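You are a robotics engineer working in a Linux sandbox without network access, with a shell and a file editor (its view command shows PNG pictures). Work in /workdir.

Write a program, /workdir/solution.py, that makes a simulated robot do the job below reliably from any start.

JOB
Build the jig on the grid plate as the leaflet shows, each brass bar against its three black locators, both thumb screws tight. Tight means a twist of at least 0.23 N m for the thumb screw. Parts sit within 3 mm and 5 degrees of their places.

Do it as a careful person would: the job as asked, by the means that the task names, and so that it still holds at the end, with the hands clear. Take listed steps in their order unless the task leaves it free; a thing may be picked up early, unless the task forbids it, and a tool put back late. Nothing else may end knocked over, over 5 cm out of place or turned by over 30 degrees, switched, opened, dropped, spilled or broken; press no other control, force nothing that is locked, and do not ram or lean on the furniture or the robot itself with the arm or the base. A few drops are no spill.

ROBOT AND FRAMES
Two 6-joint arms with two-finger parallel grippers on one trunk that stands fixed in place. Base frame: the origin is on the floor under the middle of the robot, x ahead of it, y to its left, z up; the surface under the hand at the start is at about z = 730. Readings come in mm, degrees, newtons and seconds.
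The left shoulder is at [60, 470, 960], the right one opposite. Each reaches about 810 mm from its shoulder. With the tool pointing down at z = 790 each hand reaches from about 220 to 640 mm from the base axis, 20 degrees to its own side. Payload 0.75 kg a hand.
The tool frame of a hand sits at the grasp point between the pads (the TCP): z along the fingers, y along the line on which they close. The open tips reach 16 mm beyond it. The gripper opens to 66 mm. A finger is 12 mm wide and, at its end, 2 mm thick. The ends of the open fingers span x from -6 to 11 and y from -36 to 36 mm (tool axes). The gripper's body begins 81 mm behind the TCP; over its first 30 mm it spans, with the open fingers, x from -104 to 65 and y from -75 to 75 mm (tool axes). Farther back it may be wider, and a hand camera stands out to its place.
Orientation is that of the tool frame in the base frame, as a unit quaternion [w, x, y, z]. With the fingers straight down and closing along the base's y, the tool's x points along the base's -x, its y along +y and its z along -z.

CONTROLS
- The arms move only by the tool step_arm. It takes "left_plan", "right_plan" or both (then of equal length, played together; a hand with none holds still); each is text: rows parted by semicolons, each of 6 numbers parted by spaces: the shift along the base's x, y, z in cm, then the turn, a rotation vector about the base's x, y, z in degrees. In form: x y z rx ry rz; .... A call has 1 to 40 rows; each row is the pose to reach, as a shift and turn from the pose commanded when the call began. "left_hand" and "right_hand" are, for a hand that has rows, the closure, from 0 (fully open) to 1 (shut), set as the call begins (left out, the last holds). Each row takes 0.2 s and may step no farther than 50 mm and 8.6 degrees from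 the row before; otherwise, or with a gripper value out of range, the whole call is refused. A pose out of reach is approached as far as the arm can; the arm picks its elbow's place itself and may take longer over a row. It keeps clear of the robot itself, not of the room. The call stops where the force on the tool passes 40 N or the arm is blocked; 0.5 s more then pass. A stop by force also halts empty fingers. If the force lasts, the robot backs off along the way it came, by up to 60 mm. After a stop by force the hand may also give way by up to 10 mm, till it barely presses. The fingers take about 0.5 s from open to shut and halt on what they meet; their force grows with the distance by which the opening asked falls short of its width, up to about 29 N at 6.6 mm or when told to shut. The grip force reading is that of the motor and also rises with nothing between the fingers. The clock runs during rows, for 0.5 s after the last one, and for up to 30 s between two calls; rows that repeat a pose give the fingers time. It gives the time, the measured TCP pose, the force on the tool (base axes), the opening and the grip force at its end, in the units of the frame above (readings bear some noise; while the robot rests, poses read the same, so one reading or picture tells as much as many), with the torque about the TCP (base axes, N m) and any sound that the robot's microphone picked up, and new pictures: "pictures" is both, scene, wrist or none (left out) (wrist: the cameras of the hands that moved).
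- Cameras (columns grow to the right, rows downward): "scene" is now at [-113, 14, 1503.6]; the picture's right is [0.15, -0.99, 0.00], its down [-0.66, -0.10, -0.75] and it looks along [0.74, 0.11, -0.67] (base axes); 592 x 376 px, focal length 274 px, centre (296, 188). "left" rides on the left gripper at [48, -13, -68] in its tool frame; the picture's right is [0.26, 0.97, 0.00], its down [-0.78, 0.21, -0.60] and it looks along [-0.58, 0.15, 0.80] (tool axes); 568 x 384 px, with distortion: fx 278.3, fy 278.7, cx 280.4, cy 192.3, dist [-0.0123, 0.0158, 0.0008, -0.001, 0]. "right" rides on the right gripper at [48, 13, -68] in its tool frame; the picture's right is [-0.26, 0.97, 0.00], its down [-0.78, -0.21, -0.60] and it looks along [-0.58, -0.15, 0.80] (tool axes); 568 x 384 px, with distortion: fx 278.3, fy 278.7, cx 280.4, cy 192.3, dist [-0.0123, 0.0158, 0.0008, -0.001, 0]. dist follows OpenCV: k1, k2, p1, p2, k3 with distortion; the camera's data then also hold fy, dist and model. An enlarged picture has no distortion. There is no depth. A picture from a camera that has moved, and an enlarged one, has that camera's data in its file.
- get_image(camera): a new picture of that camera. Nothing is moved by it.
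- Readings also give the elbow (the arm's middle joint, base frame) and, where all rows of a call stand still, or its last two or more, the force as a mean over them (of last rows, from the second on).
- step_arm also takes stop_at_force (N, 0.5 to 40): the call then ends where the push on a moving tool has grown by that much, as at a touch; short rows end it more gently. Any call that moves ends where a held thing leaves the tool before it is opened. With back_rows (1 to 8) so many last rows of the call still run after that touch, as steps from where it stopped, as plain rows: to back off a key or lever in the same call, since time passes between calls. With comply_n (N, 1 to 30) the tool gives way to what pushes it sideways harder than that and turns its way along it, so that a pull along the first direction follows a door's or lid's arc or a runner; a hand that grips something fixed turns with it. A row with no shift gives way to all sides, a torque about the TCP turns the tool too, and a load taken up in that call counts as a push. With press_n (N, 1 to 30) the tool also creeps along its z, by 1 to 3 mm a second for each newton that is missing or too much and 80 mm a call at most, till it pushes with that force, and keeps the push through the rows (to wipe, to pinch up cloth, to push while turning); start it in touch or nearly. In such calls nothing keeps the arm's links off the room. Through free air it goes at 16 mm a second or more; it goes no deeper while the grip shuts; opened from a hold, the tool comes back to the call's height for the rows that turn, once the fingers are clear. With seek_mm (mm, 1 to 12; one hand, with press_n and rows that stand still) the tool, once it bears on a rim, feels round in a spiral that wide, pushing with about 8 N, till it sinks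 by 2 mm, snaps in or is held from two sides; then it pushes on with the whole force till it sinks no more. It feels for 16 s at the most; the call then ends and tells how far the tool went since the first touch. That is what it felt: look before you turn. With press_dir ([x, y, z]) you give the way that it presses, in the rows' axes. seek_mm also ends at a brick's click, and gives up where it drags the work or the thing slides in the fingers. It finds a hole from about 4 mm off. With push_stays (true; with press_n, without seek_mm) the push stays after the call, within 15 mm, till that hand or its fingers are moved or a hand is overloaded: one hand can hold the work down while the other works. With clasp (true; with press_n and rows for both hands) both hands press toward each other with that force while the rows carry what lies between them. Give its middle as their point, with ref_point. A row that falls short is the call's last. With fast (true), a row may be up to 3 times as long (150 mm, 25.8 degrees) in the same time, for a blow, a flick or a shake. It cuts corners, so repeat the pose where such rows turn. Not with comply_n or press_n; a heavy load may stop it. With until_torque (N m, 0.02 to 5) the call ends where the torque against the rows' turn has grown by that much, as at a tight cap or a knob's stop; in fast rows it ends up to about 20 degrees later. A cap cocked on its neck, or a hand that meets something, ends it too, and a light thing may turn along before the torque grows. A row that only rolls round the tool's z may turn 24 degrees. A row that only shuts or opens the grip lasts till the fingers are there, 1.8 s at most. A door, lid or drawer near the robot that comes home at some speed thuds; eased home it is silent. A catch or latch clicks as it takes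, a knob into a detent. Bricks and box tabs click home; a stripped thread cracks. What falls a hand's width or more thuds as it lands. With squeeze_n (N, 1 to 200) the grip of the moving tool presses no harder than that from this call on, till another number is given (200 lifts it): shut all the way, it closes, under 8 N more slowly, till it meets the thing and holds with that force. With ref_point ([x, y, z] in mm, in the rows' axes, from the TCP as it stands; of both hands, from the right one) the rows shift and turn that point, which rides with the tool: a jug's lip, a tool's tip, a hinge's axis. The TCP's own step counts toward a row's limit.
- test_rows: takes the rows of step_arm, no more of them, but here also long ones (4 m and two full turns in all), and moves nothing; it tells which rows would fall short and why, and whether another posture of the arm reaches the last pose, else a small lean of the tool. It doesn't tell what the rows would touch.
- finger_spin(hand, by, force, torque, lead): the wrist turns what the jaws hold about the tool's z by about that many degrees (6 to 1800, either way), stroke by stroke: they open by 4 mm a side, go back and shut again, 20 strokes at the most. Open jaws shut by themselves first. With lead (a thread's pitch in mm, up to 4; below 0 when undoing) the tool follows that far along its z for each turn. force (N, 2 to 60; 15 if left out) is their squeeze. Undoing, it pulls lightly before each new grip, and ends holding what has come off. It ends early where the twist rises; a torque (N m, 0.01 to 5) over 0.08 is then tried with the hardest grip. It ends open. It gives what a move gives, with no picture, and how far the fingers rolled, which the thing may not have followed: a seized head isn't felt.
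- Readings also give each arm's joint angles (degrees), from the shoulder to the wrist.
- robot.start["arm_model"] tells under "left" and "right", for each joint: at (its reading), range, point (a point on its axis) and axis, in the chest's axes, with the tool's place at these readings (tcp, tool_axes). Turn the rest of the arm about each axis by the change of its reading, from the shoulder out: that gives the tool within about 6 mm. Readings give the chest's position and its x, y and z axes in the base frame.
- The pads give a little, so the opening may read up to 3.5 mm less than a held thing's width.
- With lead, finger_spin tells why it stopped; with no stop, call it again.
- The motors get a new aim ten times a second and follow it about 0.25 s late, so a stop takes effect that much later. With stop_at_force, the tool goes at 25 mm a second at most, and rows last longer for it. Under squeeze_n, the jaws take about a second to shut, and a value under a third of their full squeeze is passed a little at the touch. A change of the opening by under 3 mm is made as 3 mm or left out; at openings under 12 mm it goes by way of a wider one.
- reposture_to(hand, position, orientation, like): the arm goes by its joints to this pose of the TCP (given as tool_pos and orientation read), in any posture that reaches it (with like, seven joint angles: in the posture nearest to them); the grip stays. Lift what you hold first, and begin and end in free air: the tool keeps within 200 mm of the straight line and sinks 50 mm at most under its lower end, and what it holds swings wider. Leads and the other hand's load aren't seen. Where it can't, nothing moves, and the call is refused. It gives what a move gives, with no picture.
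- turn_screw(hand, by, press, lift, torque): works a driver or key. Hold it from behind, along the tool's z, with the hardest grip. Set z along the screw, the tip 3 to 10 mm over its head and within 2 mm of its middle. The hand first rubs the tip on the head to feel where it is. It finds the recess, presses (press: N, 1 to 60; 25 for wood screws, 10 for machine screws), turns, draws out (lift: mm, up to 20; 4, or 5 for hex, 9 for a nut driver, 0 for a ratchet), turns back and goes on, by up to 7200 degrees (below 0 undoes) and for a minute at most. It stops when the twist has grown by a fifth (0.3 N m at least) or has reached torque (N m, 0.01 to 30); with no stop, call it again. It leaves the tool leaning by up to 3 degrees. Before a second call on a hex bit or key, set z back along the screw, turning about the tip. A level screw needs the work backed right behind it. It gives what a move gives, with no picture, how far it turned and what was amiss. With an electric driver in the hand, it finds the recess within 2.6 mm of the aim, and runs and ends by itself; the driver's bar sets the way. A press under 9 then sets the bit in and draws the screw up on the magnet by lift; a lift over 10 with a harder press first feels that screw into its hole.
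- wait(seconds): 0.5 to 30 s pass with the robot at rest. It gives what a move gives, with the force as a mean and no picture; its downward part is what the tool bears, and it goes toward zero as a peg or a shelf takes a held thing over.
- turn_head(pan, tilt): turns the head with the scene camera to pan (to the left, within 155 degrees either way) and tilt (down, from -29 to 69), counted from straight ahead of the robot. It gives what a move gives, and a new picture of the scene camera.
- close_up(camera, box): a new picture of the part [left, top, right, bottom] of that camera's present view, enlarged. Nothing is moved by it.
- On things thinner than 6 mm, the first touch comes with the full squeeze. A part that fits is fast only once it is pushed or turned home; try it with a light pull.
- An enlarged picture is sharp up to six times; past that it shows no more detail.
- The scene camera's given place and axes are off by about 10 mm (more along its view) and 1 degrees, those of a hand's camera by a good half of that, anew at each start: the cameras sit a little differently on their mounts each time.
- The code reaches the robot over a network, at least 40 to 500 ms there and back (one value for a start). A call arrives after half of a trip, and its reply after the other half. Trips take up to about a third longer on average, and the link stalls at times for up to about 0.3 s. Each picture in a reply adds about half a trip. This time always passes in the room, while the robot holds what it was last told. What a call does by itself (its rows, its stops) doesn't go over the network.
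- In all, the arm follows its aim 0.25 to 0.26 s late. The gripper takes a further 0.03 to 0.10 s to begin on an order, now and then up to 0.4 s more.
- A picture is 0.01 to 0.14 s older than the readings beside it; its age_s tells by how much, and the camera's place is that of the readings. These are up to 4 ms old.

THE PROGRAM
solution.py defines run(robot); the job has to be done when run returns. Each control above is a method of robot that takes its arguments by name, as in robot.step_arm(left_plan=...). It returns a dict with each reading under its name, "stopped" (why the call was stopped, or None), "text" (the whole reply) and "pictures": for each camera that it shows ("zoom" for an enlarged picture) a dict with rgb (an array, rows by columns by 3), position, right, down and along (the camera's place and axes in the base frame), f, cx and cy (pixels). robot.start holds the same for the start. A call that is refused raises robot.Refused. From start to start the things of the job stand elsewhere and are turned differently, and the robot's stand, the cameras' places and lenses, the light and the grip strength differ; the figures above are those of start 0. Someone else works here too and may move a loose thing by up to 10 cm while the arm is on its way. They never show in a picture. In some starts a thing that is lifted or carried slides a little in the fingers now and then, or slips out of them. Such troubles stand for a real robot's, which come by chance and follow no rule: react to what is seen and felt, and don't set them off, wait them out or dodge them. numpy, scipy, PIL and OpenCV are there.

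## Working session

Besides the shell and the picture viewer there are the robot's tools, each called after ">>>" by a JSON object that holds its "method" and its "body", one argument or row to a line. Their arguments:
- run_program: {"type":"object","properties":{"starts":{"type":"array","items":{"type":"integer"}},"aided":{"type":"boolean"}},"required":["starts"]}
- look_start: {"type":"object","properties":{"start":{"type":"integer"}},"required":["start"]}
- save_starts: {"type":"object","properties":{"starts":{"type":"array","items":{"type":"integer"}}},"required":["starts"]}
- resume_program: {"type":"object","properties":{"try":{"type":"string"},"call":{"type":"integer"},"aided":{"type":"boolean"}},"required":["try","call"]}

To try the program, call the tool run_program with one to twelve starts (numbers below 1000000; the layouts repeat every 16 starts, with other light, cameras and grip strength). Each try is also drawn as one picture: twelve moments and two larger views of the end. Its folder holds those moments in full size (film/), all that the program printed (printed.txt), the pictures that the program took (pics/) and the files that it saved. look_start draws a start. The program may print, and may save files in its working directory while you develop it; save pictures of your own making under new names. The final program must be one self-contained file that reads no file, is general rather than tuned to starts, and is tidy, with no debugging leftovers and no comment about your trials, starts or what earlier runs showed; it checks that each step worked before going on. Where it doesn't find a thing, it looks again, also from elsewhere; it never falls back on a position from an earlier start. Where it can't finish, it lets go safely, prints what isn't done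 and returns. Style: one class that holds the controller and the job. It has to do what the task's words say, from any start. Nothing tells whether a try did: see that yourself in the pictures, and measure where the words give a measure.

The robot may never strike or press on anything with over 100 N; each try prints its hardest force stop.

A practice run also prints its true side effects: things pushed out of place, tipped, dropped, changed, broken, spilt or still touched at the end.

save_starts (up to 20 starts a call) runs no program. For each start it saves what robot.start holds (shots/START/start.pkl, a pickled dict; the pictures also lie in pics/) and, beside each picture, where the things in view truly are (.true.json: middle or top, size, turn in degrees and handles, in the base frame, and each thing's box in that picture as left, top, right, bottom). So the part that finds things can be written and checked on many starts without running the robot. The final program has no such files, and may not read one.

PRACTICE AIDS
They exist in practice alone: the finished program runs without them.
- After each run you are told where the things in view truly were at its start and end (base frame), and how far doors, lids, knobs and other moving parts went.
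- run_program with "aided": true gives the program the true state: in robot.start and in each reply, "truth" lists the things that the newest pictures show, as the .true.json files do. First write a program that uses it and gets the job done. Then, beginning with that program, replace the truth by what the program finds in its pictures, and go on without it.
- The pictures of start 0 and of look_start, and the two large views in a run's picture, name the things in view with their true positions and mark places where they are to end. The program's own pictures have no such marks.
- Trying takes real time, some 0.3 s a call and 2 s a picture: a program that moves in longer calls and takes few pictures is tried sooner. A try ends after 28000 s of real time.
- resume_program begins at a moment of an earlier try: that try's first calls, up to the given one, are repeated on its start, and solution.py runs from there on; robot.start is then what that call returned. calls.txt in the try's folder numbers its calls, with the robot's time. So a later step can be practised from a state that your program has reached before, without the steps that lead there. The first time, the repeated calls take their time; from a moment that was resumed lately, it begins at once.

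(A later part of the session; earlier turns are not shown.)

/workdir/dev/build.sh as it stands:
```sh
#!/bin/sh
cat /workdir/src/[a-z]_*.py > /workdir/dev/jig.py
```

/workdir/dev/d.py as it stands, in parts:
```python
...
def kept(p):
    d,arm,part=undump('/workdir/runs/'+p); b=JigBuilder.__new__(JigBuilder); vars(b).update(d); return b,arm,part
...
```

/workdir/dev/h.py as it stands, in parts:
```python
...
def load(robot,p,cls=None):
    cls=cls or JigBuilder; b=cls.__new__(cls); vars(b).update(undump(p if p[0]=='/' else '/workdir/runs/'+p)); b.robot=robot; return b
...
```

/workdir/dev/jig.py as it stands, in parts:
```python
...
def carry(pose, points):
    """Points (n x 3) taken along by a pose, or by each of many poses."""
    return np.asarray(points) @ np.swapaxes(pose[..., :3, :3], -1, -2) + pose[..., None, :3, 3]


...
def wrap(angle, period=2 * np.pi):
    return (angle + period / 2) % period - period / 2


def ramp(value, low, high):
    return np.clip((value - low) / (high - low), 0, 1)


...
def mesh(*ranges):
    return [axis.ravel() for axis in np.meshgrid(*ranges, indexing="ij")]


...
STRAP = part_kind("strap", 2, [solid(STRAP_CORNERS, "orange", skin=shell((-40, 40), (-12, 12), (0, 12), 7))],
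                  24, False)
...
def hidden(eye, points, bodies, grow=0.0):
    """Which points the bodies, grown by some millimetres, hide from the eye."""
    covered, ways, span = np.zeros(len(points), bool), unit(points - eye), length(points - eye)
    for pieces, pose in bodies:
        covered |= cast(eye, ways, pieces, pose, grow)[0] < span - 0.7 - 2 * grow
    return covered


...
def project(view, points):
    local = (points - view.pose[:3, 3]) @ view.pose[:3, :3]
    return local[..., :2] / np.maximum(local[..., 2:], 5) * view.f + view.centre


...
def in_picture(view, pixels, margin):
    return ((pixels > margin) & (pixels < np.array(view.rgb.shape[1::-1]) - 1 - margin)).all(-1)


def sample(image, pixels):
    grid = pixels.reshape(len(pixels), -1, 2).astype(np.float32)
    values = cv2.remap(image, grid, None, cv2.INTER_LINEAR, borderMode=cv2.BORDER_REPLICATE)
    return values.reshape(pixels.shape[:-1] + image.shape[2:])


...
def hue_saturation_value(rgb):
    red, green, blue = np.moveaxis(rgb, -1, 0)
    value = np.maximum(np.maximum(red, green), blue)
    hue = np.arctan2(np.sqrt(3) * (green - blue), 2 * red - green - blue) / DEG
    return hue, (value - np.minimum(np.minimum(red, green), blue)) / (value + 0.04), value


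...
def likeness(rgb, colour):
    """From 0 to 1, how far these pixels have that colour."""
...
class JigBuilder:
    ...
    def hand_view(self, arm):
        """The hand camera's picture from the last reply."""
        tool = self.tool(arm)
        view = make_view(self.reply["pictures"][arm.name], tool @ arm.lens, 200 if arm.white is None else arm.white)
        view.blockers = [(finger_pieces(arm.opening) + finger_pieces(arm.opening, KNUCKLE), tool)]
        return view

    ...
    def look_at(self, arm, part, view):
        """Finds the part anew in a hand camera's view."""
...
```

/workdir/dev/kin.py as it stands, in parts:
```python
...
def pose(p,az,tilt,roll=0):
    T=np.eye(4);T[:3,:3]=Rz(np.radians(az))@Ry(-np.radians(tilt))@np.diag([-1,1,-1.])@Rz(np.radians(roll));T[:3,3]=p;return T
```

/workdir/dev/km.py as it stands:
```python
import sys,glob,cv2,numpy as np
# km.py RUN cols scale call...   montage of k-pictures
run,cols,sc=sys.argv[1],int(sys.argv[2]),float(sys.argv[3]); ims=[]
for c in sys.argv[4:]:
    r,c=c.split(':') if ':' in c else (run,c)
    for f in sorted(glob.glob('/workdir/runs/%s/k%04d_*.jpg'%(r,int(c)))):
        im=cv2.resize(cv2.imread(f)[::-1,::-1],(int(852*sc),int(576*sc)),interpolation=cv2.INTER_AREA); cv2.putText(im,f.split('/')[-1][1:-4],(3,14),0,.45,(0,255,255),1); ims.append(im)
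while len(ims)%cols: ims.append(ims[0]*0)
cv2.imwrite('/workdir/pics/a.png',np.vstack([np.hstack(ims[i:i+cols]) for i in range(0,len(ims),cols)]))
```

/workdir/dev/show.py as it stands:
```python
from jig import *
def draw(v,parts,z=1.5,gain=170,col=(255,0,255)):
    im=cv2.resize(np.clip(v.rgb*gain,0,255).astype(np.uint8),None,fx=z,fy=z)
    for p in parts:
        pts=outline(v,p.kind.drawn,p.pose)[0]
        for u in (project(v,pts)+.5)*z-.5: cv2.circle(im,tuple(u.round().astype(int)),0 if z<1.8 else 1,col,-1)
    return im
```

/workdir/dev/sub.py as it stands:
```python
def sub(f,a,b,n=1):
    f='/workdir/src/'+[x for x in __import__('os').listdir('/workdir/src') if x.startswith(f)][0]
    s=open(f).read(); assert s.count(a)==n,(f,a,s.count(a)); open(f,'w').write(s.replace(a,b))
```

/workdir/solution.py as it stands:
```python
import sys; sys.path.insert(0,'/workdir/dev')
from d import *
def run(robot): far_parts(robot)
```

```bash
cd /workdir && cat runs/033_start10/log.txt | tail -50; ls runs/033_start10 | head -80
```

```text
      datum ball [-102.6  246.5  -16.6] t107 y-177 askew f0.84 s0.66
      locator [   1.7 -190.1   -5.4] t0 y7 seated f0.82 s0.93
      locator [  1.6 310.1  -5.4] t0 y113 seated f0.79 s0.94
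      locator [   1.6 -250.1   -5.4] t0 y1 seated f0.79 s0.93
      locator [  1.7 190.   -5.4] t0 y62 seated f0.80 s0.92
      locator [  1.7 250.   -5.4] t0 y83 seated f0.79 s0.94
      locator [ -32.6 -303.8   -7.2] t13 y-5 askew f0.88 s0.83
      thumb screw [   1.3 -370.4   26.2] t2 y30 seated f0.86 s0.86
      thumb screw [ -4.2 458.1 -18.5] t78 y159 askew f0.57 s0.79
   plan left c22.6 tilt45 az0 op50 via (-185.0 0.0 -32.0)level 3.6s
   plan right c1.4 tilt40 az-0 op50 direct 0.2s
   plan None 5.1s
c23 t54 calibrated left 8 [ 0.   0.4 -0.5  0.1 -0.3 -0.2  0.8  0.3 -0.9 -0.2 -0.4 -0.  -0.6 -1.8 -0.4 -0.8 -0.1  0.1]
c23 t54 FILL strap (0.0 90.0 0.0)
   plan left c11.1 tilt40 az-17 op42 direct 5.1s
   c24 t65 look strap [139.4 383.5 -19.9] t0 y163 level f0.56 s0.61 d (-2.4 0.1 0.0) 0.7s
   plan left c11.1 tilt40 az-17 op42 direct 0.1s
   c30 t77 hand s0.77 w23.5 (1.1 0.6 -1.3) 1.4deg
   c31 t82 hand s0.51 w23.5 (0.1 -0.3 -0.3) 1.2deg
   c39 t97 look strap [ 2.1 88.9  0.1] t1 y89 level f-0.12 s0.62 d (1.3 0.2 0.3) 0.4s
c39 t97 FAILED the strap does not sit in its place
c47 t104 survey 8.3s 20
c47 t104 FILL strap (0.0 90.0 0.0)
   c47 t104 seek strap (2.0 88.6 6.1)
   c50 t128 look strap [ 0.9 88.4 -0. ] t0 y89 level f0.77 s0.85 d (0.1 10.1 -0.0) 0.7s
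   c52 t137 look strap [ 2.1 89.2 -0. ] t2 y-91 askew f0.38 s0.63 d (0.2 0.2 0.3) 0.8s
   c55 t153 look strap [-56.   37.7  16.7] t71 y-178 askew f0.34 s0.67 d (-0.0 0.0 -0.0) 0.7s
   c57 t167 look strap [ 1.  88.1  0. ] t0 y89 askew f0.47 s0.65 d (0.0 0.0 -0.0) 0.7s
   c59 t177 look strap [ 1.1 88.   0. ] t0 y89 level f0.68 s0.85 d (0.0 0.0 0.0) 0.7s
   plan left c14.0 tilt45 az-91 op42 direct 4.4s
   c60 t186 look strap [ 1.8 88.7  0. ] t0 y89 level f0.09 s0.65 d (0.6 0.7 0.0) 0.5s
   plan left c15.6 tilt45 az-91 op42 direct 0.0s
   c65 t197 hand s0.60 w23.5 (0.2 -1.3 0.2) 0.6deg
   c66 t199 hand s0.66 w23.5 (0.0 -0.3 -1.0) 0.2deg
   c70 t208 look strap [ 0.2 91.1 -0. ] t0 y91 level f0.26 s0.65 d (0.1 1.3 0.0) 0.7s
   plan None 0.1s
c80 t241 calibrated right 9 [ 0.2  0.4 -0.  -1.5  0.2  0.7  1.   0.6 -0.8 -0.9 -1.3  0.5  0.6 -0.9  0.3 -1.6  0.6  0.1]
c80 t241 FILL strap (0.0 -90.0 0.0)
   plan None 0.2s
   turn right c2.0 tilt50 az50 by-40
   c81 t248 look strap [ 159.5 -302.7  -19.9] t0 y90 level f0.87 s0.88 d (1.8 2.8 0.1) 0.7s
   plan None 0.2s
   turn right c3.7 tilt50 az50 by-40
   c90 t270 look strap [ 126.7 -300.9  -19.8] t0 y49 level f0.93 s0.84 d (6.8 7.3 0.1) 0.7s
   plan right c1.8 tilt35 az49 op42 direct 0.2s
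   c91 t273 look strap [ 126.3 -301.3  -19.7] t1 y49 level f0.90 s0.77 d (-0.4 -0.3 0.1) 0.7s
   plan right c2.9 tilt35 az48 op42 direct 0.2s
   c95 t282 hand s0.71 w23.8 (0.5 -0.4 0.5) 0.4deg
   c96 t287 hand s0.63 w23.8 (-0.1 -0.4 0.8) 0.1deg
   c103 t299 look strap [ -0.9 -91.    0. ] t0 y90 level f0.42 s0.57 d (-0.6 -0.6 0.4) 2.9s
calls.txt
film
film.png
k0009_survey.pkl
k0015_survey.jpg
k0024_look.jpg
k0030_hand.jpg
k0031_hand.jpg
k0039_look.jpg
k0047_survey.jpg
k0050_look.jpg
k0052_look.jpg
k0055_look.jpg
k0057_look.jpg
k0059_look.jpg
k0060_look.jpg
k0065_hand.jpg
k0066_hand.jpg
k0070_look.jpg
k0081_look.jpg
k0090_look.jpg
k0091_look.jpg
k0095_hand.jpg
k0096_hand.jpg
k0103_look.jpg
log.txt
pics
printed.txt
rows.txt
solution.py
v0015.pkl
v0047.pkl
```

```bash
cd /workdir && python3 dev/km.py 033_start15 3 0.6 54 65 68 84 033_start10:39 033_start10:60
```

```text
(no output)
```

View /workdir/pics/a.png

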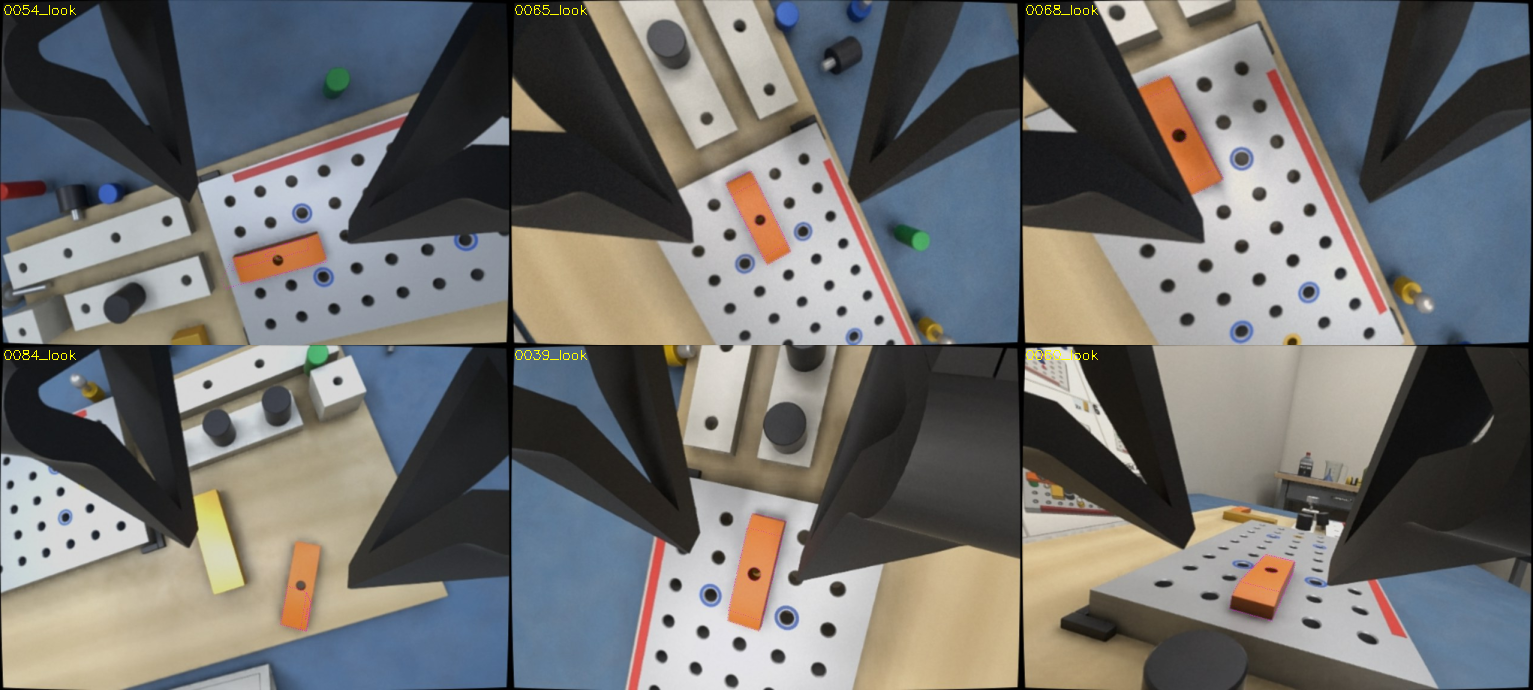

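```bash
cd /workdir && cat dev/h.py | head -60; ls runs/033_start10/pics | head -20; ls runs/033_start10/pics | wc -l; cat dev/t51.py
```

```text
"""dev harness"""
from jig import *
from show import draw
import pickle, time, sys
np.set_printoptions(precision=2,suppress=True,linewidth=200)
KN={k.name:k for k in KINDS}
class Pk(pickle.Pickler):
    def persistent_id(s,o):
        if o is FIXTURES: return 'FIX'
        for k in KINDS:
            if o is k: return k.name
            if o is k.pieces: return 'p:'+k.name
class Up(pickle.Unpickler):
    def persistent_load(s,i): return FIXTURES if i=='FIX' else KN[i[2:]].pieces if i[:2]=='p:' else KN[i]
def dump(o,p):
    with open(p,'wb') as f: Pk(f).dump(o)
def undump(p):
    o=Up(open(p,"rb")).load(); d=o[0] if isinstance(o,tuple) else o
    if isinstance(d,dict) and "arms" in d:
        d.setdefault("strictness",1.0)
        for a in d["arms"]: vars(a).setdefault("barred",[])
    return o
def save(b,p='state.pkl'): dump({k:v for k,v in vars(b).items() if k!='robot'},p)
def load(robot,p,cls=None):
    cls=cls or JigBuilder; b=cls.__new__(cls); vars(b).update(undump(p if p[0]=='/' else '/workdir/runs/'+p)); b.robot=robot; return b
def put(name,im): cv2.imwrite(name,im[...,::-1])
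def tilt(pose): return np.arccos(pose[2,2].clip(-1,1))/DEG
def ps(p): return '%s %s t%.0f y%.0f %s f%.2f s%.2f'%(p.kind.name,p.pose[:3,3].round(1),tilt(p.pose),heading(p.pose[:3,2 if p.kind.is_round else 0])/DEG,p.stance,p.fill,p.support)
000_left.json
000_left.png
000_right.json
000_right.png
000_scene.json
000_scene.png
004_scene.json
004_scene.png
005_zoom.json
005_zoom.png
006_zoom.json
006_zoom.png
007_zoom.json
007_zoom.png
008_zoom.json
008_zoom.png
009_zoom.json
009_zoom.png
010_zoom.json
010_zoom.png
126
from d import *
import glob,os
from multiprocessing import Pool
# t51.py OUT [BASE] [kind]: regression of looks, prints differences from BASE
def one(f):
    b,arm,part=kept(f[14:])
    if len(sys.argv)>3 and part.kind.name not in sys.argv[3:]: return None
    if not hasattr(b,'least'): b.least=.35
    n=b.look_at(arm,part,b.hand_view(arm)); return f[14:-9],(ps(n),carry(n.pose,[n.kind.middle])[0],n.pose[:3,2],n.support)
F=[f for f in sorted(glob.glob('/workdir/runs/0*/k*_look.pkl')) if '027'<=f[14:17]<'031']
R=dict(x for x in Pool(2).map(one,F,8) if x); pickle.dump(R,open('/tmp/%s.pkl'%sys.argv[1],'wb'))
if len(sys.argv)>2:
    B=pickle.load(open('/tmp/%s.pkl'%sys.argv[2],'rb'))
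    for k,r in R.items():
        o=B.get(k)
        if o and (length(o[1]-r[1])>2 or o[2]@r[2]<.99 or abs(o[3]-r[3])>.12): print(k,'|',*o[0].split(),'|',*r[0].split()[1:])
print(len(R),np.percentile([r[3] for r in R.values()],[2,10,50]))
```

```bash
cd /workdir && cat > dev/t70.py <<'E'
from d import *
import glob
# strap colour statistics in kept looks (fitted strap, eroded mask)
from multiprocessing import Pool
def one(f):
    b,arm,part=kept(f[14:])
    if part.kind is not STRAP: return None
    v=b.hand_view(arm); n=b.look_at(arm,part,v)
    if n.support<.55: return None
    pts=carry(n.pose,np.transpose(mesh([-25,-18,-12,12,18,25],[-7,0,7],[12 if n.pose[2,2]>0 else 0])))
    px=project(v,pts); ok=in_picture(v,px,4)&~hidden(v.pose[:3,3],pts,v.blockers,2.)
    if ok.sum()<4: return None
    rgb=sample(cv2.blur(v.rgb,(3,3)),px[ok]); h,s,val=hue_saturation_value(rgb)
    return f[14:-9],np.median(h),np.median(s),np.median(val),np.median(rgb*arm.white,0).round(),n.fill,n.pose[2,3]
F=[f for f in sorted(glob.glob('/workdir/runs/0*/k*_look.pkl')) if '027'<=f[14:17]]
R=[x for x in Pool(2).map(one,F,8) if x]
R.sort(key=lambda r:r[2])
for r in R[:25]+R[-4:]: print(r[0],'h%.0f s%.2f v%.2f'%r[1:4],r[4],'f%.2f z%.0f'%r[5:])
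print(len(R),np.percentile([r[1] for r in R],[0,5,50,95,100]))
E
export OMP_NUM_THREADS=1; cd dev && time python3 t70.py
python3 - <<'E'
import cv2,numpy as np,glob
from jig import *
for f,pt in (('/workdir/runs/033_start10/k0039_look.jpg',None),('/workdir/runs/033_start15/k0065_look.jpg',None),('/workdir/runs/033_start15/k0084_look.jpg',None)):
    im=cv2.imread(f)[...,::-1].astype(float); h,s,v=hue_saturation_value(im/200); m=(abs(h-23)<10)&(s>.4)&(v>1.0)
    print(f,m.sum(),np.median(im[m],0),np.percentile(s[m],[10,50,90]),np.percentile(h[m],[10,50,90]))
E
```

```text
031_start7/k0706 h22 s0.62 v1.05 [177. 103.  54.] f0.82 z-9
029_start25/k0400 h21 s0.65 v1.35 [211. 121.  72.] f0.45 z-20
028_start6/k0417 h24 s0.65 v1.36 [248. 152.  81.] f0.46 z28
029_start29/k0495 h22 s0.65 v1.35 [208. 118.  68.] f0.73 z28
031_start7/k0724 h21 s0.65 v1.25 [212. 116.  60.] f0.40 z-32
031_start3/k0609 h21 s0.66 v1.31 [240. 138.  80.] f0.48 z0
031_start3/k0557 h22 s0.67 v1.29 [236. 135.  76.] f0.49 z-20
031_start7/k0707 h22 s0.67 v1.20 [202. 109.  54.] f0.72 z-10
027_start4/k0392 h22 s0.67 v1.12 [217. 126.  69.] f0.54 z28
029_start30/k0449 h20 s0.68 v1.11 [176. 101.  60.] f0.74 z28
029_start29/k0520 h22 s0.68 v1.34 [207. 114.  61.] f0.77 z28
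029_start25/k0398 h21 s0.68 v1.25 [213. 119.  67.] f0.70 z28
028_start8/k0414 h23 s0.68 v1.15 [241. 132.  69.] f0.60 z28
027_start1/k0369 h21 s0.68 v1.15 [187. 102.  58.] f0.63 z28
028_start2/k0396 h22 s0.68 v1.40 [219. 122.  65.] f0.61 z28
031_start7/k0684 h22 s0.69 v1.44 [244. 133.  63.] f0.79 z28
028_start7/k0523 h22 s0.69 v1.25 [212. 114.  55.] f0.60 z28
031_start3/k0590 h23 s0.69 v1.38 [254. 147.  77.] f0.64 z0
027_start4/k0416 h22 s0.69 v1.07 [209. 120.  63.] f0.66 z28
031_start7/k0740 h21 s0.69 v1.19 [201. 106.  51.] f0.57 z28
030_start28/k0411 h22 s0.69 v1.29 [185. 113.  61.] f0.67 z28
031_start5/k0542 h23 s0.69 v1.37 [216. 119.  56.] f0.77 z28
031_start5/k0490 h22 s0.69 v1.20 [190. 101.  48.] f0.77 z-7
028_start6/k0404 h23 s0.69 v1.30 [238. 140.  70.] f0.77 z-20
031_start5/k0555 h22 s0.69 v1.34 [230. 127.  61.] f0.78 z28
030_start27/k0360 h25 s0.79 v1.23 [238. 120.  41.] f0.81 z-20
030_start27/k0373 h24 s0.79 v1.12 [210. 105.  35.] f0.87 z-20
027_start4/k0364 h23 s0.79 v0.87 [170.  87.  30.] f0.87 z-25
027_start4/k0363 h23 s0.79 v0.83 [161.  83.  28.] f0.85 z-27
121 [20.21 21.2  22.39 23.5  25.  ]
/workdir/runs/033_start10/k0039_look.jpg 9366 [226. 143.  85.] [0.55555556 0.60085837 0.67826087] [20.97296321 24.21187856 25.8721897 ]
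/workdir/runs/033_start15/k0065_look.jpg 5649 [219. 129.  76.] [0.59111111 0.63318777 0.69813021] [18.63479731 21.89779498 24.20581926]
/workdir/runs/033_start15/k0084_look.jpg 5184 [215. 141.  81.] [0.5625     0.60267857 0.71929825] [23.54414556 26.72086327 28.02913793]
real	1m2.287s
user	1m47.143s
sys	0m2.442s
```

```bash
cd /workdir; ls dev | tr '\n' ' '; ls /tmp/*.pkl
```

```text
E.pkl V5.pkl __pycache__ a1 a2 b1 b2 build.sh c1 c2 cal0.pkl cal5.pkl cal7.pkl d.py e.py e1.py fit1.py fit2.py fr.py fr2.py fr3.py geo.py h.py jig.py kin.py km.py lg.sh meas.py mont.py o1 o2 plot.py pm.py scenes.pkl scenes.py show.py sub.py t1.py t10.py t11.py t12.py t13.py t14.py t15.py t16.py t17.py t18.py t19.py t2.py t20.py t21.py t22.py t23.py t24.py t3.py t31.py t33.py t34.py t35.py t37.py t38.py t39.py t4.py t40.py t41.py t42.py t43.py t44.py t45.py t46.py t47.py t48.py t49.py t5.py t50.py t51.py t52.py t53.py t54.py t55.py t56.py t57.py t58.py t59.py t6.py t60.py t6b.py t7.py t70.py t8.py t9.py top.py vis0.py /tmp/base.pkl
/tmp/k0673_survey.pkl
/tmp/parts0.pkl
/tmp/parts1.pkl
/tmp/parts10.pkl
/tmp/parts11.pkl
/tmp/parts12.pkl
/tmp/parts13.pkl
/tmp/parts14.pkl
/tmp/parts15.pkl
/tmp/parts2.pkl
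/tmp/parts3.pkl
/tmp/parts4.pkl
/tmp/parts5.pkl
/tmp/parts6.pkl
/tmp/parts7.pkl
/tmp/parts8.pkl
/tmp/parts9.pkl
/tmp/s679.pkl
/tmp/v0679.pkl
/tmp/v1.pkl
/tmp/v2.pkl
/tmp/v3.pkl
/tmp/v4.pkl
/tmp/v5.pkl
/tmp/v6.pkl
```

```bash
cd /workdir && cat > dev/e.py <<'E'
from sub import sub
sub('c','''    return np.max([ramp(abs(wrap(hue - middle, 360)), width + 5, width) * ramp(saturation, least, least + 0.12)
''','''    if colour == "orange":
        saturation = saturation * np.maximum(value, 1)  # glare adds white
    return np.max([ramp(abs(wrap(hue - middle, 360)), width + 5, width) * ramp(saturation, least, least + 0.12)
''')
sub('q','''        if part.fill > 0.4 and part.support > 0.52 and not slot.failures:
''','''        if part.fill > 0.4 and part.support > 0.52 + (1 if part.kind.is_round else 0.12) * slot.failures:
''')
E
export OMP_NUM_THREADS=1; cd dev && python3 e.py && sh build.sh && time python3 t51.py v7 v6 strap; head -30 t59.py; head -20 t19.py; head -30 scenes.py
```

```text
84 [0.61 0.64 0.75]
from d import *
import glob
f=sorted(glob.glob('/workdir/runs/031_start5/k*_survey.pkl'))[-1]; b,_,_=kept(f[14:])
for slot in b.steps[-1]:
    p=b.plan_move(slot.part,slot,{}); print(ps(slot.part),p.arm.name,p.cost,p.goal is slot)
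b,arm,part=kept('031_start5/k0123_look.pkl'); part=[p for p in b.parts if p.kind is PAD and p.pose[0,3]<-200][0]; slot=b.steps[0][3]
p=b.plan_move(part,slot,{},4); q=b.joints_for(arm,p.tool); print(p.cost,q/DEG); arm.barred+=[q,b.joints_for(arm,shifted(p.tool,22*Z))]
p=b.plan_move(part,slot,{},4); print(p.cost,b.joints_for(arm,p.tool)/DEG)
from h import *
from scenes import PC
import os
S=pickle.load(open('scenes.pkl','rb'))
def builder(s):
    b=load(None,'015_start5/state.pkl'); d=np.r_[np.subtract((520,-20),PC[s]),0]
    for a in b.arms: a.zero=np.zeros(6); a.tip=np.eye(4); a.mount=frame(origin=a.shoulder-[*PC[s],762])
    b.deck=(b.deck[0],frame(origin=-np.r_[PC[s],762])); b.steps=leaflet_steps()
    f=f'/tmp/parts{s}.pkl'
    if not os.path.exists(f):
        v,T=S[s]; v.blockers=[(FIXTURES,ORIGIN)]; dump(find_parts(v,[(k,k.count) for k in KINDS],[],v.blockers),f)
    b.parts=undump(f); return b
if __name__=='__main__':
  for s in map(int,sys.argv[1:]):
    b=builder(s); txt='%d:'%s; t=time.time()
    for slot in b.slots():
        c=b.loose_parts(slot.kind)
        if not c: txt+=' [MISSING %s]'%slot.kind.name; continue
        p=max(c,key=lambda p:p.pose[1,3]*np.sign(slot.pose[1,3])); rests={}; hist=''; what='%s %s t%d y%d'%(p.kind.name,p.pose[:3,3].round().astype(int),tilt(p.pose),heading(p.pose[:3,2*p.kind.is_round])/DEG)
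        for k in range(6):
from jig import *
import pickle
PC={s:(520,-20) for s in range(16)}; PC.update({0:(570,-20),7:(570,30),13:(570,30),15:(570,30),10:(570,-70)})
NAME={'rest pad':'pad','locator':'locator','heel post':'post','brass bar':'bar','strap clamp':'strap'}
def load(s):
    L=pickle.load(open(f'/workdir/runs/00{7 if s<8 else 8}_start{s}/out.pkl','rb'))
    ps=[list(x['pictures'].values())[0] for x in L]; a,b=[make_view(p,camera_pose(p),200.) for p in ps[-2:]]
    w=int(a.centre[0]-b.centre[0]+b.rgb.shape[1]); v=Record(f=a.f,centre=a.centre,pose=a.pose,rgb=np.zeros((a.rgb.shape[0],w,3),np.float32),blockers=[])
    for p in (a,b): cv2.warpAffine(p.rgb,np.c_[np.eye(2),v.centre-p.centre],v.rgb.shape[1::-1],v.rgb,cv2.INTER_LINEAR,cv2.BORDER_TRANSPARENT)
    v.pose=locate_grid(v,762); v.rgb/=JigBuilder.plate_grey(v)
    T={}
    for x in L:
        for t in x['truth']: T[(t['name'],tuple(t['centre']))]=Record(kind=NAME.get(t['name'],t['name']),c=np.array(t['centre'])-[*PC[s],762],yaw=t['yaw'],tilt=t['tilt'])
    return v,list(T.values())
if __name__=='__main__':
    np.set_printoptions(precision=2,suppress=True,linewidth=200)
    S=[load(s) for s in range(16)]; pickle.dump(S,open('scenes.pkl','wb'))
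    for s,(v,T) in enumerate(S):
        B=hole_blobs(v); d=cKDTree(B).query(project(v,HOLES))[0]; txt='%2d n%d %.2f'%(s,(d<1.5).sum(),d[d<1.5].mean())
        def col(P): 
            c=np.median(sample(v.rgb,project(v,np.array(P,float).reshape(-1,3))),0); return ' %4d/%.2f/%.2f'%hue_saturation_value(c)
        for k,up in (('pad',12),('post',20),('locator',19),('bar',8),('strap',6)):
            P=[t.c+[0,0,up]+([18*np.cos(t.yaw*DEG),18*np.sin(t.yaw*DEG),0] if k=='strap' else 0) for t in T if t.kind==k and t.tilt==0]; txt+=' '+k[:3]+col(P)
        print(txt,'tab',col([[-140,y,-32] for y in range(-400,400,50)]),'wood',col([[150,y,-20] for y in range(-300,300,50)]),'wh',col([[-61,y,-6] for y in (220,280,-220,-280)]),'red',col([[-78,0,0]]))
    out=[]
    for s in (3,8):
        v=S[s][0]; im=cv2.resize(np.clip(v.rgb*170,0,255).astype(np.uint8),None,fx=1.6,fy=1.6)
        for (x,y,z,c) in FIXTURES: cv2.polylines(im,[((project(v,np.array([[x[0],y[0],z[1]],[x[1],y[0],z[1]],[x[1],y[1],z[1]],[x[0],y[1],z[1]]]))+.5)*1.6-.5).round().astype(np.int32)],True,(255,0,255))
        out.append(im[:560,:1750])
    cv2.imwrite('../pics/a.png',np.vstack(out)[...,::-1])
real	0m36.854s
user	1m7.087s
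sys	0m0.967s
```

```bash
cd /workdir/dev && cat > t71.py <<'E'
from h import *
import glob,json
S=pickle.load(open('scenes.pkl','rb'))
for s,(v,T) in enumerate(S):
    L=likeness(cv2.GaussianBlur(v.rgb,(0,0),.6),'orange'); n,lab,st,c=cv2.connectedComponentsWithStats((L>.3).astype(np.uint8))
    print(s,sorted(st[1:,4])[::-1][:6],end=' | ')
# wrist pictures: share of picture that is "orange" though far from any strap is hard to know; list the largest shares
out=[]
for f in sorted(glob.glob('/workdir/runs/03[23]*/pics/*_left.png'))[::7]:
    im=cv2.imread(f)[...,::-1].astype(np.float32)/165; h,sa,va=hue_saturation_value(cv2.GaussianBlur(im,(0,0),.6))
    old=ramp(abs(wrap(h-23,360)),13,8)*ramp(sa,.56,.68); new=likeness(cv2.GaussianBlur(im,(0,0),.6),'orange'); out.append(((new>.3).sum()-(old>.3).sum(),(old>.3).sum(),f[14:]))
print(); print(sorted(out)[-8:])
E
python3 t71.py
```

```text
0 [np.int32(1281), np.int32(1137), np.int32(24), np.int32(18)] | 1 [np.int32(1468), np.int32(1307), np.int32(83), np.int32(83), np.int32(81), np.int32(76)] | 2 [np.int32(1927), np.int32(1489), np.int32(20), np.int32(20)] | 3 [np.int32(1926), np.int32(1816)] | 4 [np.int32(1449), np.int32(1017), np.int32(74), np.int32(71), np.int32(69), np.int32(48)] | 5 [np.int32(1354), np.int32(1348), np.int32(79), np.int32(78), np.int32(60), np.int32(49)] | 6 [np.int32(1219), np.int32(1049), np.int32(62), np.int32(62), np.int32(57), np.int32(57)] | 7 [np.int32(1130), np.int32(1025), np.int32(68), np.int32(68), np.int32(40), np.int32(34)] | 8 [np.int32(2152), np.int32(2074), np.int32(108), np.int32(107), np.int32(61), np.int32(55)] | 9 [np.int32(1205), np.int32(958), np.int32(76), np.int32(73), np.int32(72), np.int32(65)] | 10 [np.int32(1200), np.int32(1104), np.int32(53), np.int32(50), np.int32(35), np.int32(30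)] | 11 [np.int32(909), np.int32(885), np.int32(59), np.int32(59), np.int32(55), np.int32(50)] | 12 [np.int32(1055), np.int32(1005), np.int32(61), np.int32(56), np.int32(55), np.int32(52)] | 13 [np.int32(1164), np.int32(1155), np.int32(67), np.int32(58), np.int32(56), np.int32(46)] | 14 [np.int32(1208), np.int32(1020), np.int32(66), np.int32(64), np.int32(60), np.int32(58)] | 15 [np.int32(1085), np.int32(1029), np.int32(65), np.int32(64), np.int32(61), np.int32(53)] | 
[(np.int64(105), np.int64(10604), '032_start1018/pics/548_left.png'), (np.int64(120), np.int64(2798), '033_start10/pics/066_left.png'), (np.int64(136), np.int64(4345), '033_start9/pics/049_left.png'), (np.int64(277), np.int64(1057), '032_start1020/pics/177_left.png'), (np.int64(759), np.int64(4258), '033_start10/pics/086_left.png'), (np.int64(759), np.int64(12290), '033_start10/pics/037_left.png'), (np.int64(1166), np.int64(5438), '032_start1023/pics/590_left.png'), (np.int64(1406), np.int64(3653), '032_start1020/pics/374_left.png')]
```

```bash
cd /workdir && cp dev/jig.py solution.py && cp solution.py versions/v2.py && python3 -c "import solution" && awk 'length>120' solution.py | wc -l
```

```text
0
```

>>> {"method": "run_program", "body": {
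  "starts": [1039,1015,1008,1017],
  "aided": false
}}

```text
start 1039: the program ran to its end; ended at 2059 s after 873 calls; force stops 2, the hardest at 40 N; side effects: none; picture: runs/034_start1039/film.png
truly, at the start (base frame, mm): rest pad middle [427.0, 354.0, 742.0], turned 66.0 degrees; rest pad middle [426.0, 242.0, 742.0], turned -164.0 degrees; locator middle [571.0, 220.0, 763.0], turned -90.0 degrees; locator middle [571.0, 280.0, 763.0], turned -90.0 degrees; locator middle [571.0, 340.0, 763.0], turned -90.0 degrees; heel post middle [538.0, 390.0, 762.0], turned 138.0 degrees; brass bar middle [674.0, 240.0, 750.0], turned -90.0 degrees; strap clamp middle [740.0, 306.0, 748.0], turned -29.0 degrees; rest pad middle [463.0, -215.0, 742.0], turned 124.0 degrees; rest pad middle [382.0, -200.0, 742.0], turned 75.0 degrees; locator middle [429.0, -162.0, 744.0], turned 95.0 degrees; locator middle [571.0, -220.0, 763.0], turned -90.0 degrees; locator middle [460.0, -264.0, 746.0], turned 92.0 degrees; heel post middle [439.0, 34.0, 750.0], turned 172.0 degrees; brass bar middle [674.0, -180.0, 750.0], turned -90.0 degrees; strap clamp middle [747.0, -292.0, 748.0], turned 121.0 degrees
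truly, at the end (base frame, mm): rest pad middle [595.0, 91.0, 762.0], turned -76.0 degrees; rest pad middle [535.0, 90.0, 762.0], turned 107.0 degrees; locator middle [535.0, 60.0, 769.0], turned -103.0 degrees; locator middle [595.0, 61.0, 769.0], turned -177.0 degrees; locator middle [625.0, 91.0, 769.0], turned -64.0 degrees; heel post middle [564.0, 150.0, 770.0], turned 56.0 degrees; brass bar middle [561.0, 90.0, 782.0], turned -89.0 degrees; strap clamp middle [565.0, 120.0, 796.0], turned -93.0 degrees; locator middle [537.0, 0.0, 769.0], turned 17.0 degrees; locator middle [596.0, 1.0, 769.0], turned -52.0 degrees; locator middle [627.0, -29.0, 769.0], turned -70.0 degrees; brass bar middle [561.0, -35.0, 782.0], turned -92.0 degrees; strap clamp middle [567.0, -60.0, 796.0], turned -89.0 degrees; datum ball middle [506.0, 30.0, 774.0], turned 137.0 degrees; setting post middle [626.0, 31.0, 776.0], turned -164.0 degrees; thumb screw middle [565.0, 120.0, 789.0], turned 0.0 degrees
the pad is not where it was
the pad does not sit in its place
no loose pad is seen
the pad is not where it was
the fingers missed the pad
the right arm was stopped in row 15 (right hand): the force on the tool passed its limit at 40 N (the readings are from after the stop); the commanded pose is now the measured one
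the right arm was stopped in row 17 (right hand): the force on the tool passed its limit at 40 N (the readings are from after the stop); the commanded pose is now the measured one
the strap does not sit in its place

start 1015: the program ran to its end; ended at 1494 s after 545 calls; force stops 0; side effects: none; picture: runs/034_start1015/film.png
truly, at the start (base frame, mm): rest pad middle [452.0, 344.0, 742.0], turned 66.0 degrees; rest pad middle [474.0, 441.0, 742.0], turned 144.0 degrees; locator middle [571.0, 220.0, 763.0], turned -90.0 degrees; locator middle [453.0, 274.0, 749.0], turned 32.0 degrees; locator middle [571.0, 340.0, 763.0], turned -90.0 degrees; heel post middle [418.0, 42.0, 750.0], turned -48.0 degrees; brass bar middle [674.0, 240.0, 750.0], turned -90.0 degrees; strap clamp middle [763.0, 309.0, 748.0], turned -17.0 degrees; rest pad middle [418.0, -359.0, 742.0], turned 21.0 degrees; rest pad middle [449.0, -16.0, 742.0], turned 91.0 degrees; locator middle [461.0, -179.0, 749.0], turned 120.0 degrees; locator middle [571.0, -220.0, 763.0], turned -90.0 degrees; locator middle [460.0, -338.0, 746.0], turned -91.0 degrees; heel post middle [530.0, -380.0, 750.0], turned 103.0 degrees; brass bar middle [674.0, -180.0, 750.0], turned -90.0 degrees; strap clamp middle [735.0, -275.0, 748.0], turned 114.0 degrees
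truly, at the end (base frame, mm): locator middle [539.0, 60.0, 769.0], turned -168.0 degrees; locator middle [600.0, 60.0, 769.0], turned -75.0 degrees; locator middle [629.0, 90.0, 769.0], turned -171.0 degrees; heel post middle [569.0, 150.0, 770.0], turned -110.0 degrees; brass bar middle [566.0, 89.0, 782.0], turned -90.0 degrees; strap clamp middle [763.0, 309.0, 748.0], turned -17.0 degrees; locator middle [539.0, 0.0, 769.0], turned -178.0 degrees; locator middle [599.0, 0.0, 769.0], turned -45.0 degrees; locator middle [629.0, -30.0, 769.0], turned 155.0 degrees; heel post middle [569.0, -90.0, 770.0], turned 13.0 degrees; brass bar middle [573.0, -22.0, 796.0], turned -90.0 degrees; strap clamp middle [735.0, -275.0, 748.0], turned 114.0 degrees; datum ball middle [509.0, 30.0, 774.0], turned -126.0 degrees; setting post middle [629.0, 30.0, 776.0], turned -161.0 degrees; thumb screw middle [571.0, 400.0, 775.0], turned -90.0 degrees; thumb screw middle [585.0, -368.0, 757.0], turned 120.0 degrees
the left arm was stopped in row 7 (left hand): the held thing left the tool; the commanded pose is now the measured one
the brass bar does not sit in its place
stopped: gave up on a locator
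not done: locator at (60, -60) on the plate
not done: brass bar at (-4, -60) on the plate
not done: strap at (0, 90) on the plate
not done: strap at (0, -90) on the plate
not done: thumb screw at (0, 90) on the plate
not done: thumb screw at (0, -90) on the plate

start 1008: the program ran to its end; ended at 1496 s after 647 calls; force stops 0; side effects: none; picture: runs/034_start1008/film.png
truly, at the start (base frame, mm): rest pad middle [455.0, -23.0, 742.0], turned -11.0 degrees; rest pad middle [454.0, 86.0, 742.0], turned -10.0 degrees; locator middle [571.0, 170.0, 763.0], turned -90.0 degrees; locator middle [571.0, 230.0, 763.0], turned -90.0 degrees; locator middle [571.0, 290.0, 763.0], turned -90.0 degrees; heel post middle [464.0, 392.0, 750.0], turned -38.0 degrees; brass bar middle [674.0, 190.0, 750.0], turned -90.0 degrees; strap clamp middle [689.0, 250.0, 748.0], turned 22.0 degrees; rest pad middle [503.0, -426.0, 742.0], turned -165.0 degrees; rest pad middle [471.0, -193.0, 754.0], turned -78.0 degrees; locator middle [571.0, -210.0, 763.0], turned -90.0 degrees; locator middle [571.0, -270.0, 763.0], turned -90.0 degrees; locator middle [462.0, -346.0, 749.0], turned -46.0 degrees; heel post middle [440.0, -413.0, 750.0], turned -176.0 degrees; brass bar middle [674.0, -230.0, 750.0], turned -90.0 degrees; strap clamp middle [651.0, -354.0, 748.0], turned 140.0 degrees
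truly, at the end (base frame, mm): locator middle [540.0, 10.0, 769.0], turned -143.0 degrees; locator middle [600.0, 9.0, 769.0], turned -70.0 degrees; locator middle [630.0, 39.0, 769.0], turned -135.0 degrees; heel post middle [569.0, 100.0, 770.0], turned -16.0 degrees; brass bar middle [566.0, 39.0, 782.0], turned -90.0 degrees; strap clamp middle [635.0, 73.0, 768.0], turned -171.0 degrees; locator middle [539.0, -50.0, 769.0], turned -21.0 degrees; locator middle [599.0, -50.0, 769.0], turned -152.0 degrees; locator middle [629.0, -80.0, 769.0], turned -8.0 degrees; brass bar middle [566.0, -80.0, 782.0], turned -90.0 degrees; strap clamp middle [570.0, -112.0, 796.0], turned -90.0 degrees; datum ball middle [509.0, -20.0, 774.0], turned 132.0 degrees; setting post middle [629.0, -20.0, 776.0], turned -80.0 degrees; thumb screw middle [604.0, 88.0, 772.0], turned -15.0 degrees; thumb screw middle [526.0, -360.0, 762.0], turned -161.0 degrees
the thumb screw does not sit in its place
no hand can take the strap
no hand can take the strap
no hand can take the strap
no hand can take the strap
no hand can take the strap
no hand can take the strap
no hand can take the strap
no hand can take the strap
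no hand can take the strap
no hand can take the strap
no hand can take the strap
stopped: gave up on a strap
not done: strap at (0, 90) on the plate
not done: thumb screw at (0, 90) on the plate
not done: thumb screw at (0, -90) on the plate

start 1017: the program ran to its end; ended at 1495 s after 580 calls; force stops 0; side effects: none; picture: runs/034_start1017/film.png
truly, at the start (base frame, mm): rest pad middle [396.0, 337.0, 742.0], turned -24.0 degrees; rest pad middle [459.0, 230.0, 756.0], turned -90.0 degrees; locator middle [521.0, 170.0, 763.0], turned -90.0 degrees; locator middle [521.0, 230.0, 763.0], turned -90.0 degrees; locator middle [521.0, 290.0, 763.0], turned -90.0 degrees; heel post middle [371.0, 263.0, 740.0], turned 91.0 degrees; brass bar middle [644.0, 127.0, 750.0], turned -12.0 degrees; strap clamp middle [599.0, 335.0, 748.0], turned -4.0 degrees; rest pad middle [362.0, 64.0, 742.0], turned -89.0 degrees; rest pad middle [394.0, -79.0, 742.0], turned 144.0 degrees; locator middle [521.0, -210.0, 763.0], turned -90.0 degrees; locator middle [521.0, -270.0, 763.0], turned -90.0 degrees; locator middle [486.0, -383.0, 762.0], turned 48.0 degrees; heel post middle [408.0, -419.0, 750.0], turned -177.0 degrees; brass bar middle [610.0, -244.0, 750.0], turned -112.0 degrees; strap clamp middle [561.0, -419.0, 748.0], turned -95.0 degrees
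truly, at the end (base frame, mm): rest pad middle [549.0, 39.0, 762.0], turned -105.0 degrees; rest pad middle [490.0, 40.0, 762.0], turned -165.0 degrees; locator middle [490.0, 9.0, 769.0], turned 168.0 degrees; locator middle [549.0, 9.0, 769.0], turned -131.0 degrees; locator middle [580.0, 39.0, 769.0], turned -135.0 degrees; heel post middle [520.0, 99.0, 770.0], turned 135.0 degrees; brass bar middle [516.0, 39.0, 782.0], turned 90.0 degrees; strap clamp middle [520.0, 70.0, 796.0], turned -90.0 degrees; locator middle [489.0, -50.0, 769.0], turned 7.0 degrees; locator middle [549.0, -51.0, 769.0], turned -8.0 degrees; locator middle [579.0, -81.0, 769.0], turned 94.0 degrees; brass bar middle [515.0, -80.0, 782.0], turned -90.0 degrees; strap clamp middle [518.0, -110.0, 796.0], turned -92.0 degrees; datum ball middle [460.0, -20.0, 774.0], turned 18.0 degrees; setting post middle [579.0, -21.0, 776.0], turned 116.0 degrees; thumb screw middle [520.0, 69.0, 789.0], turned -98.0 degrees
the pad is not where it was
the red pin is not held well
the brass bar does not sit in its place
```

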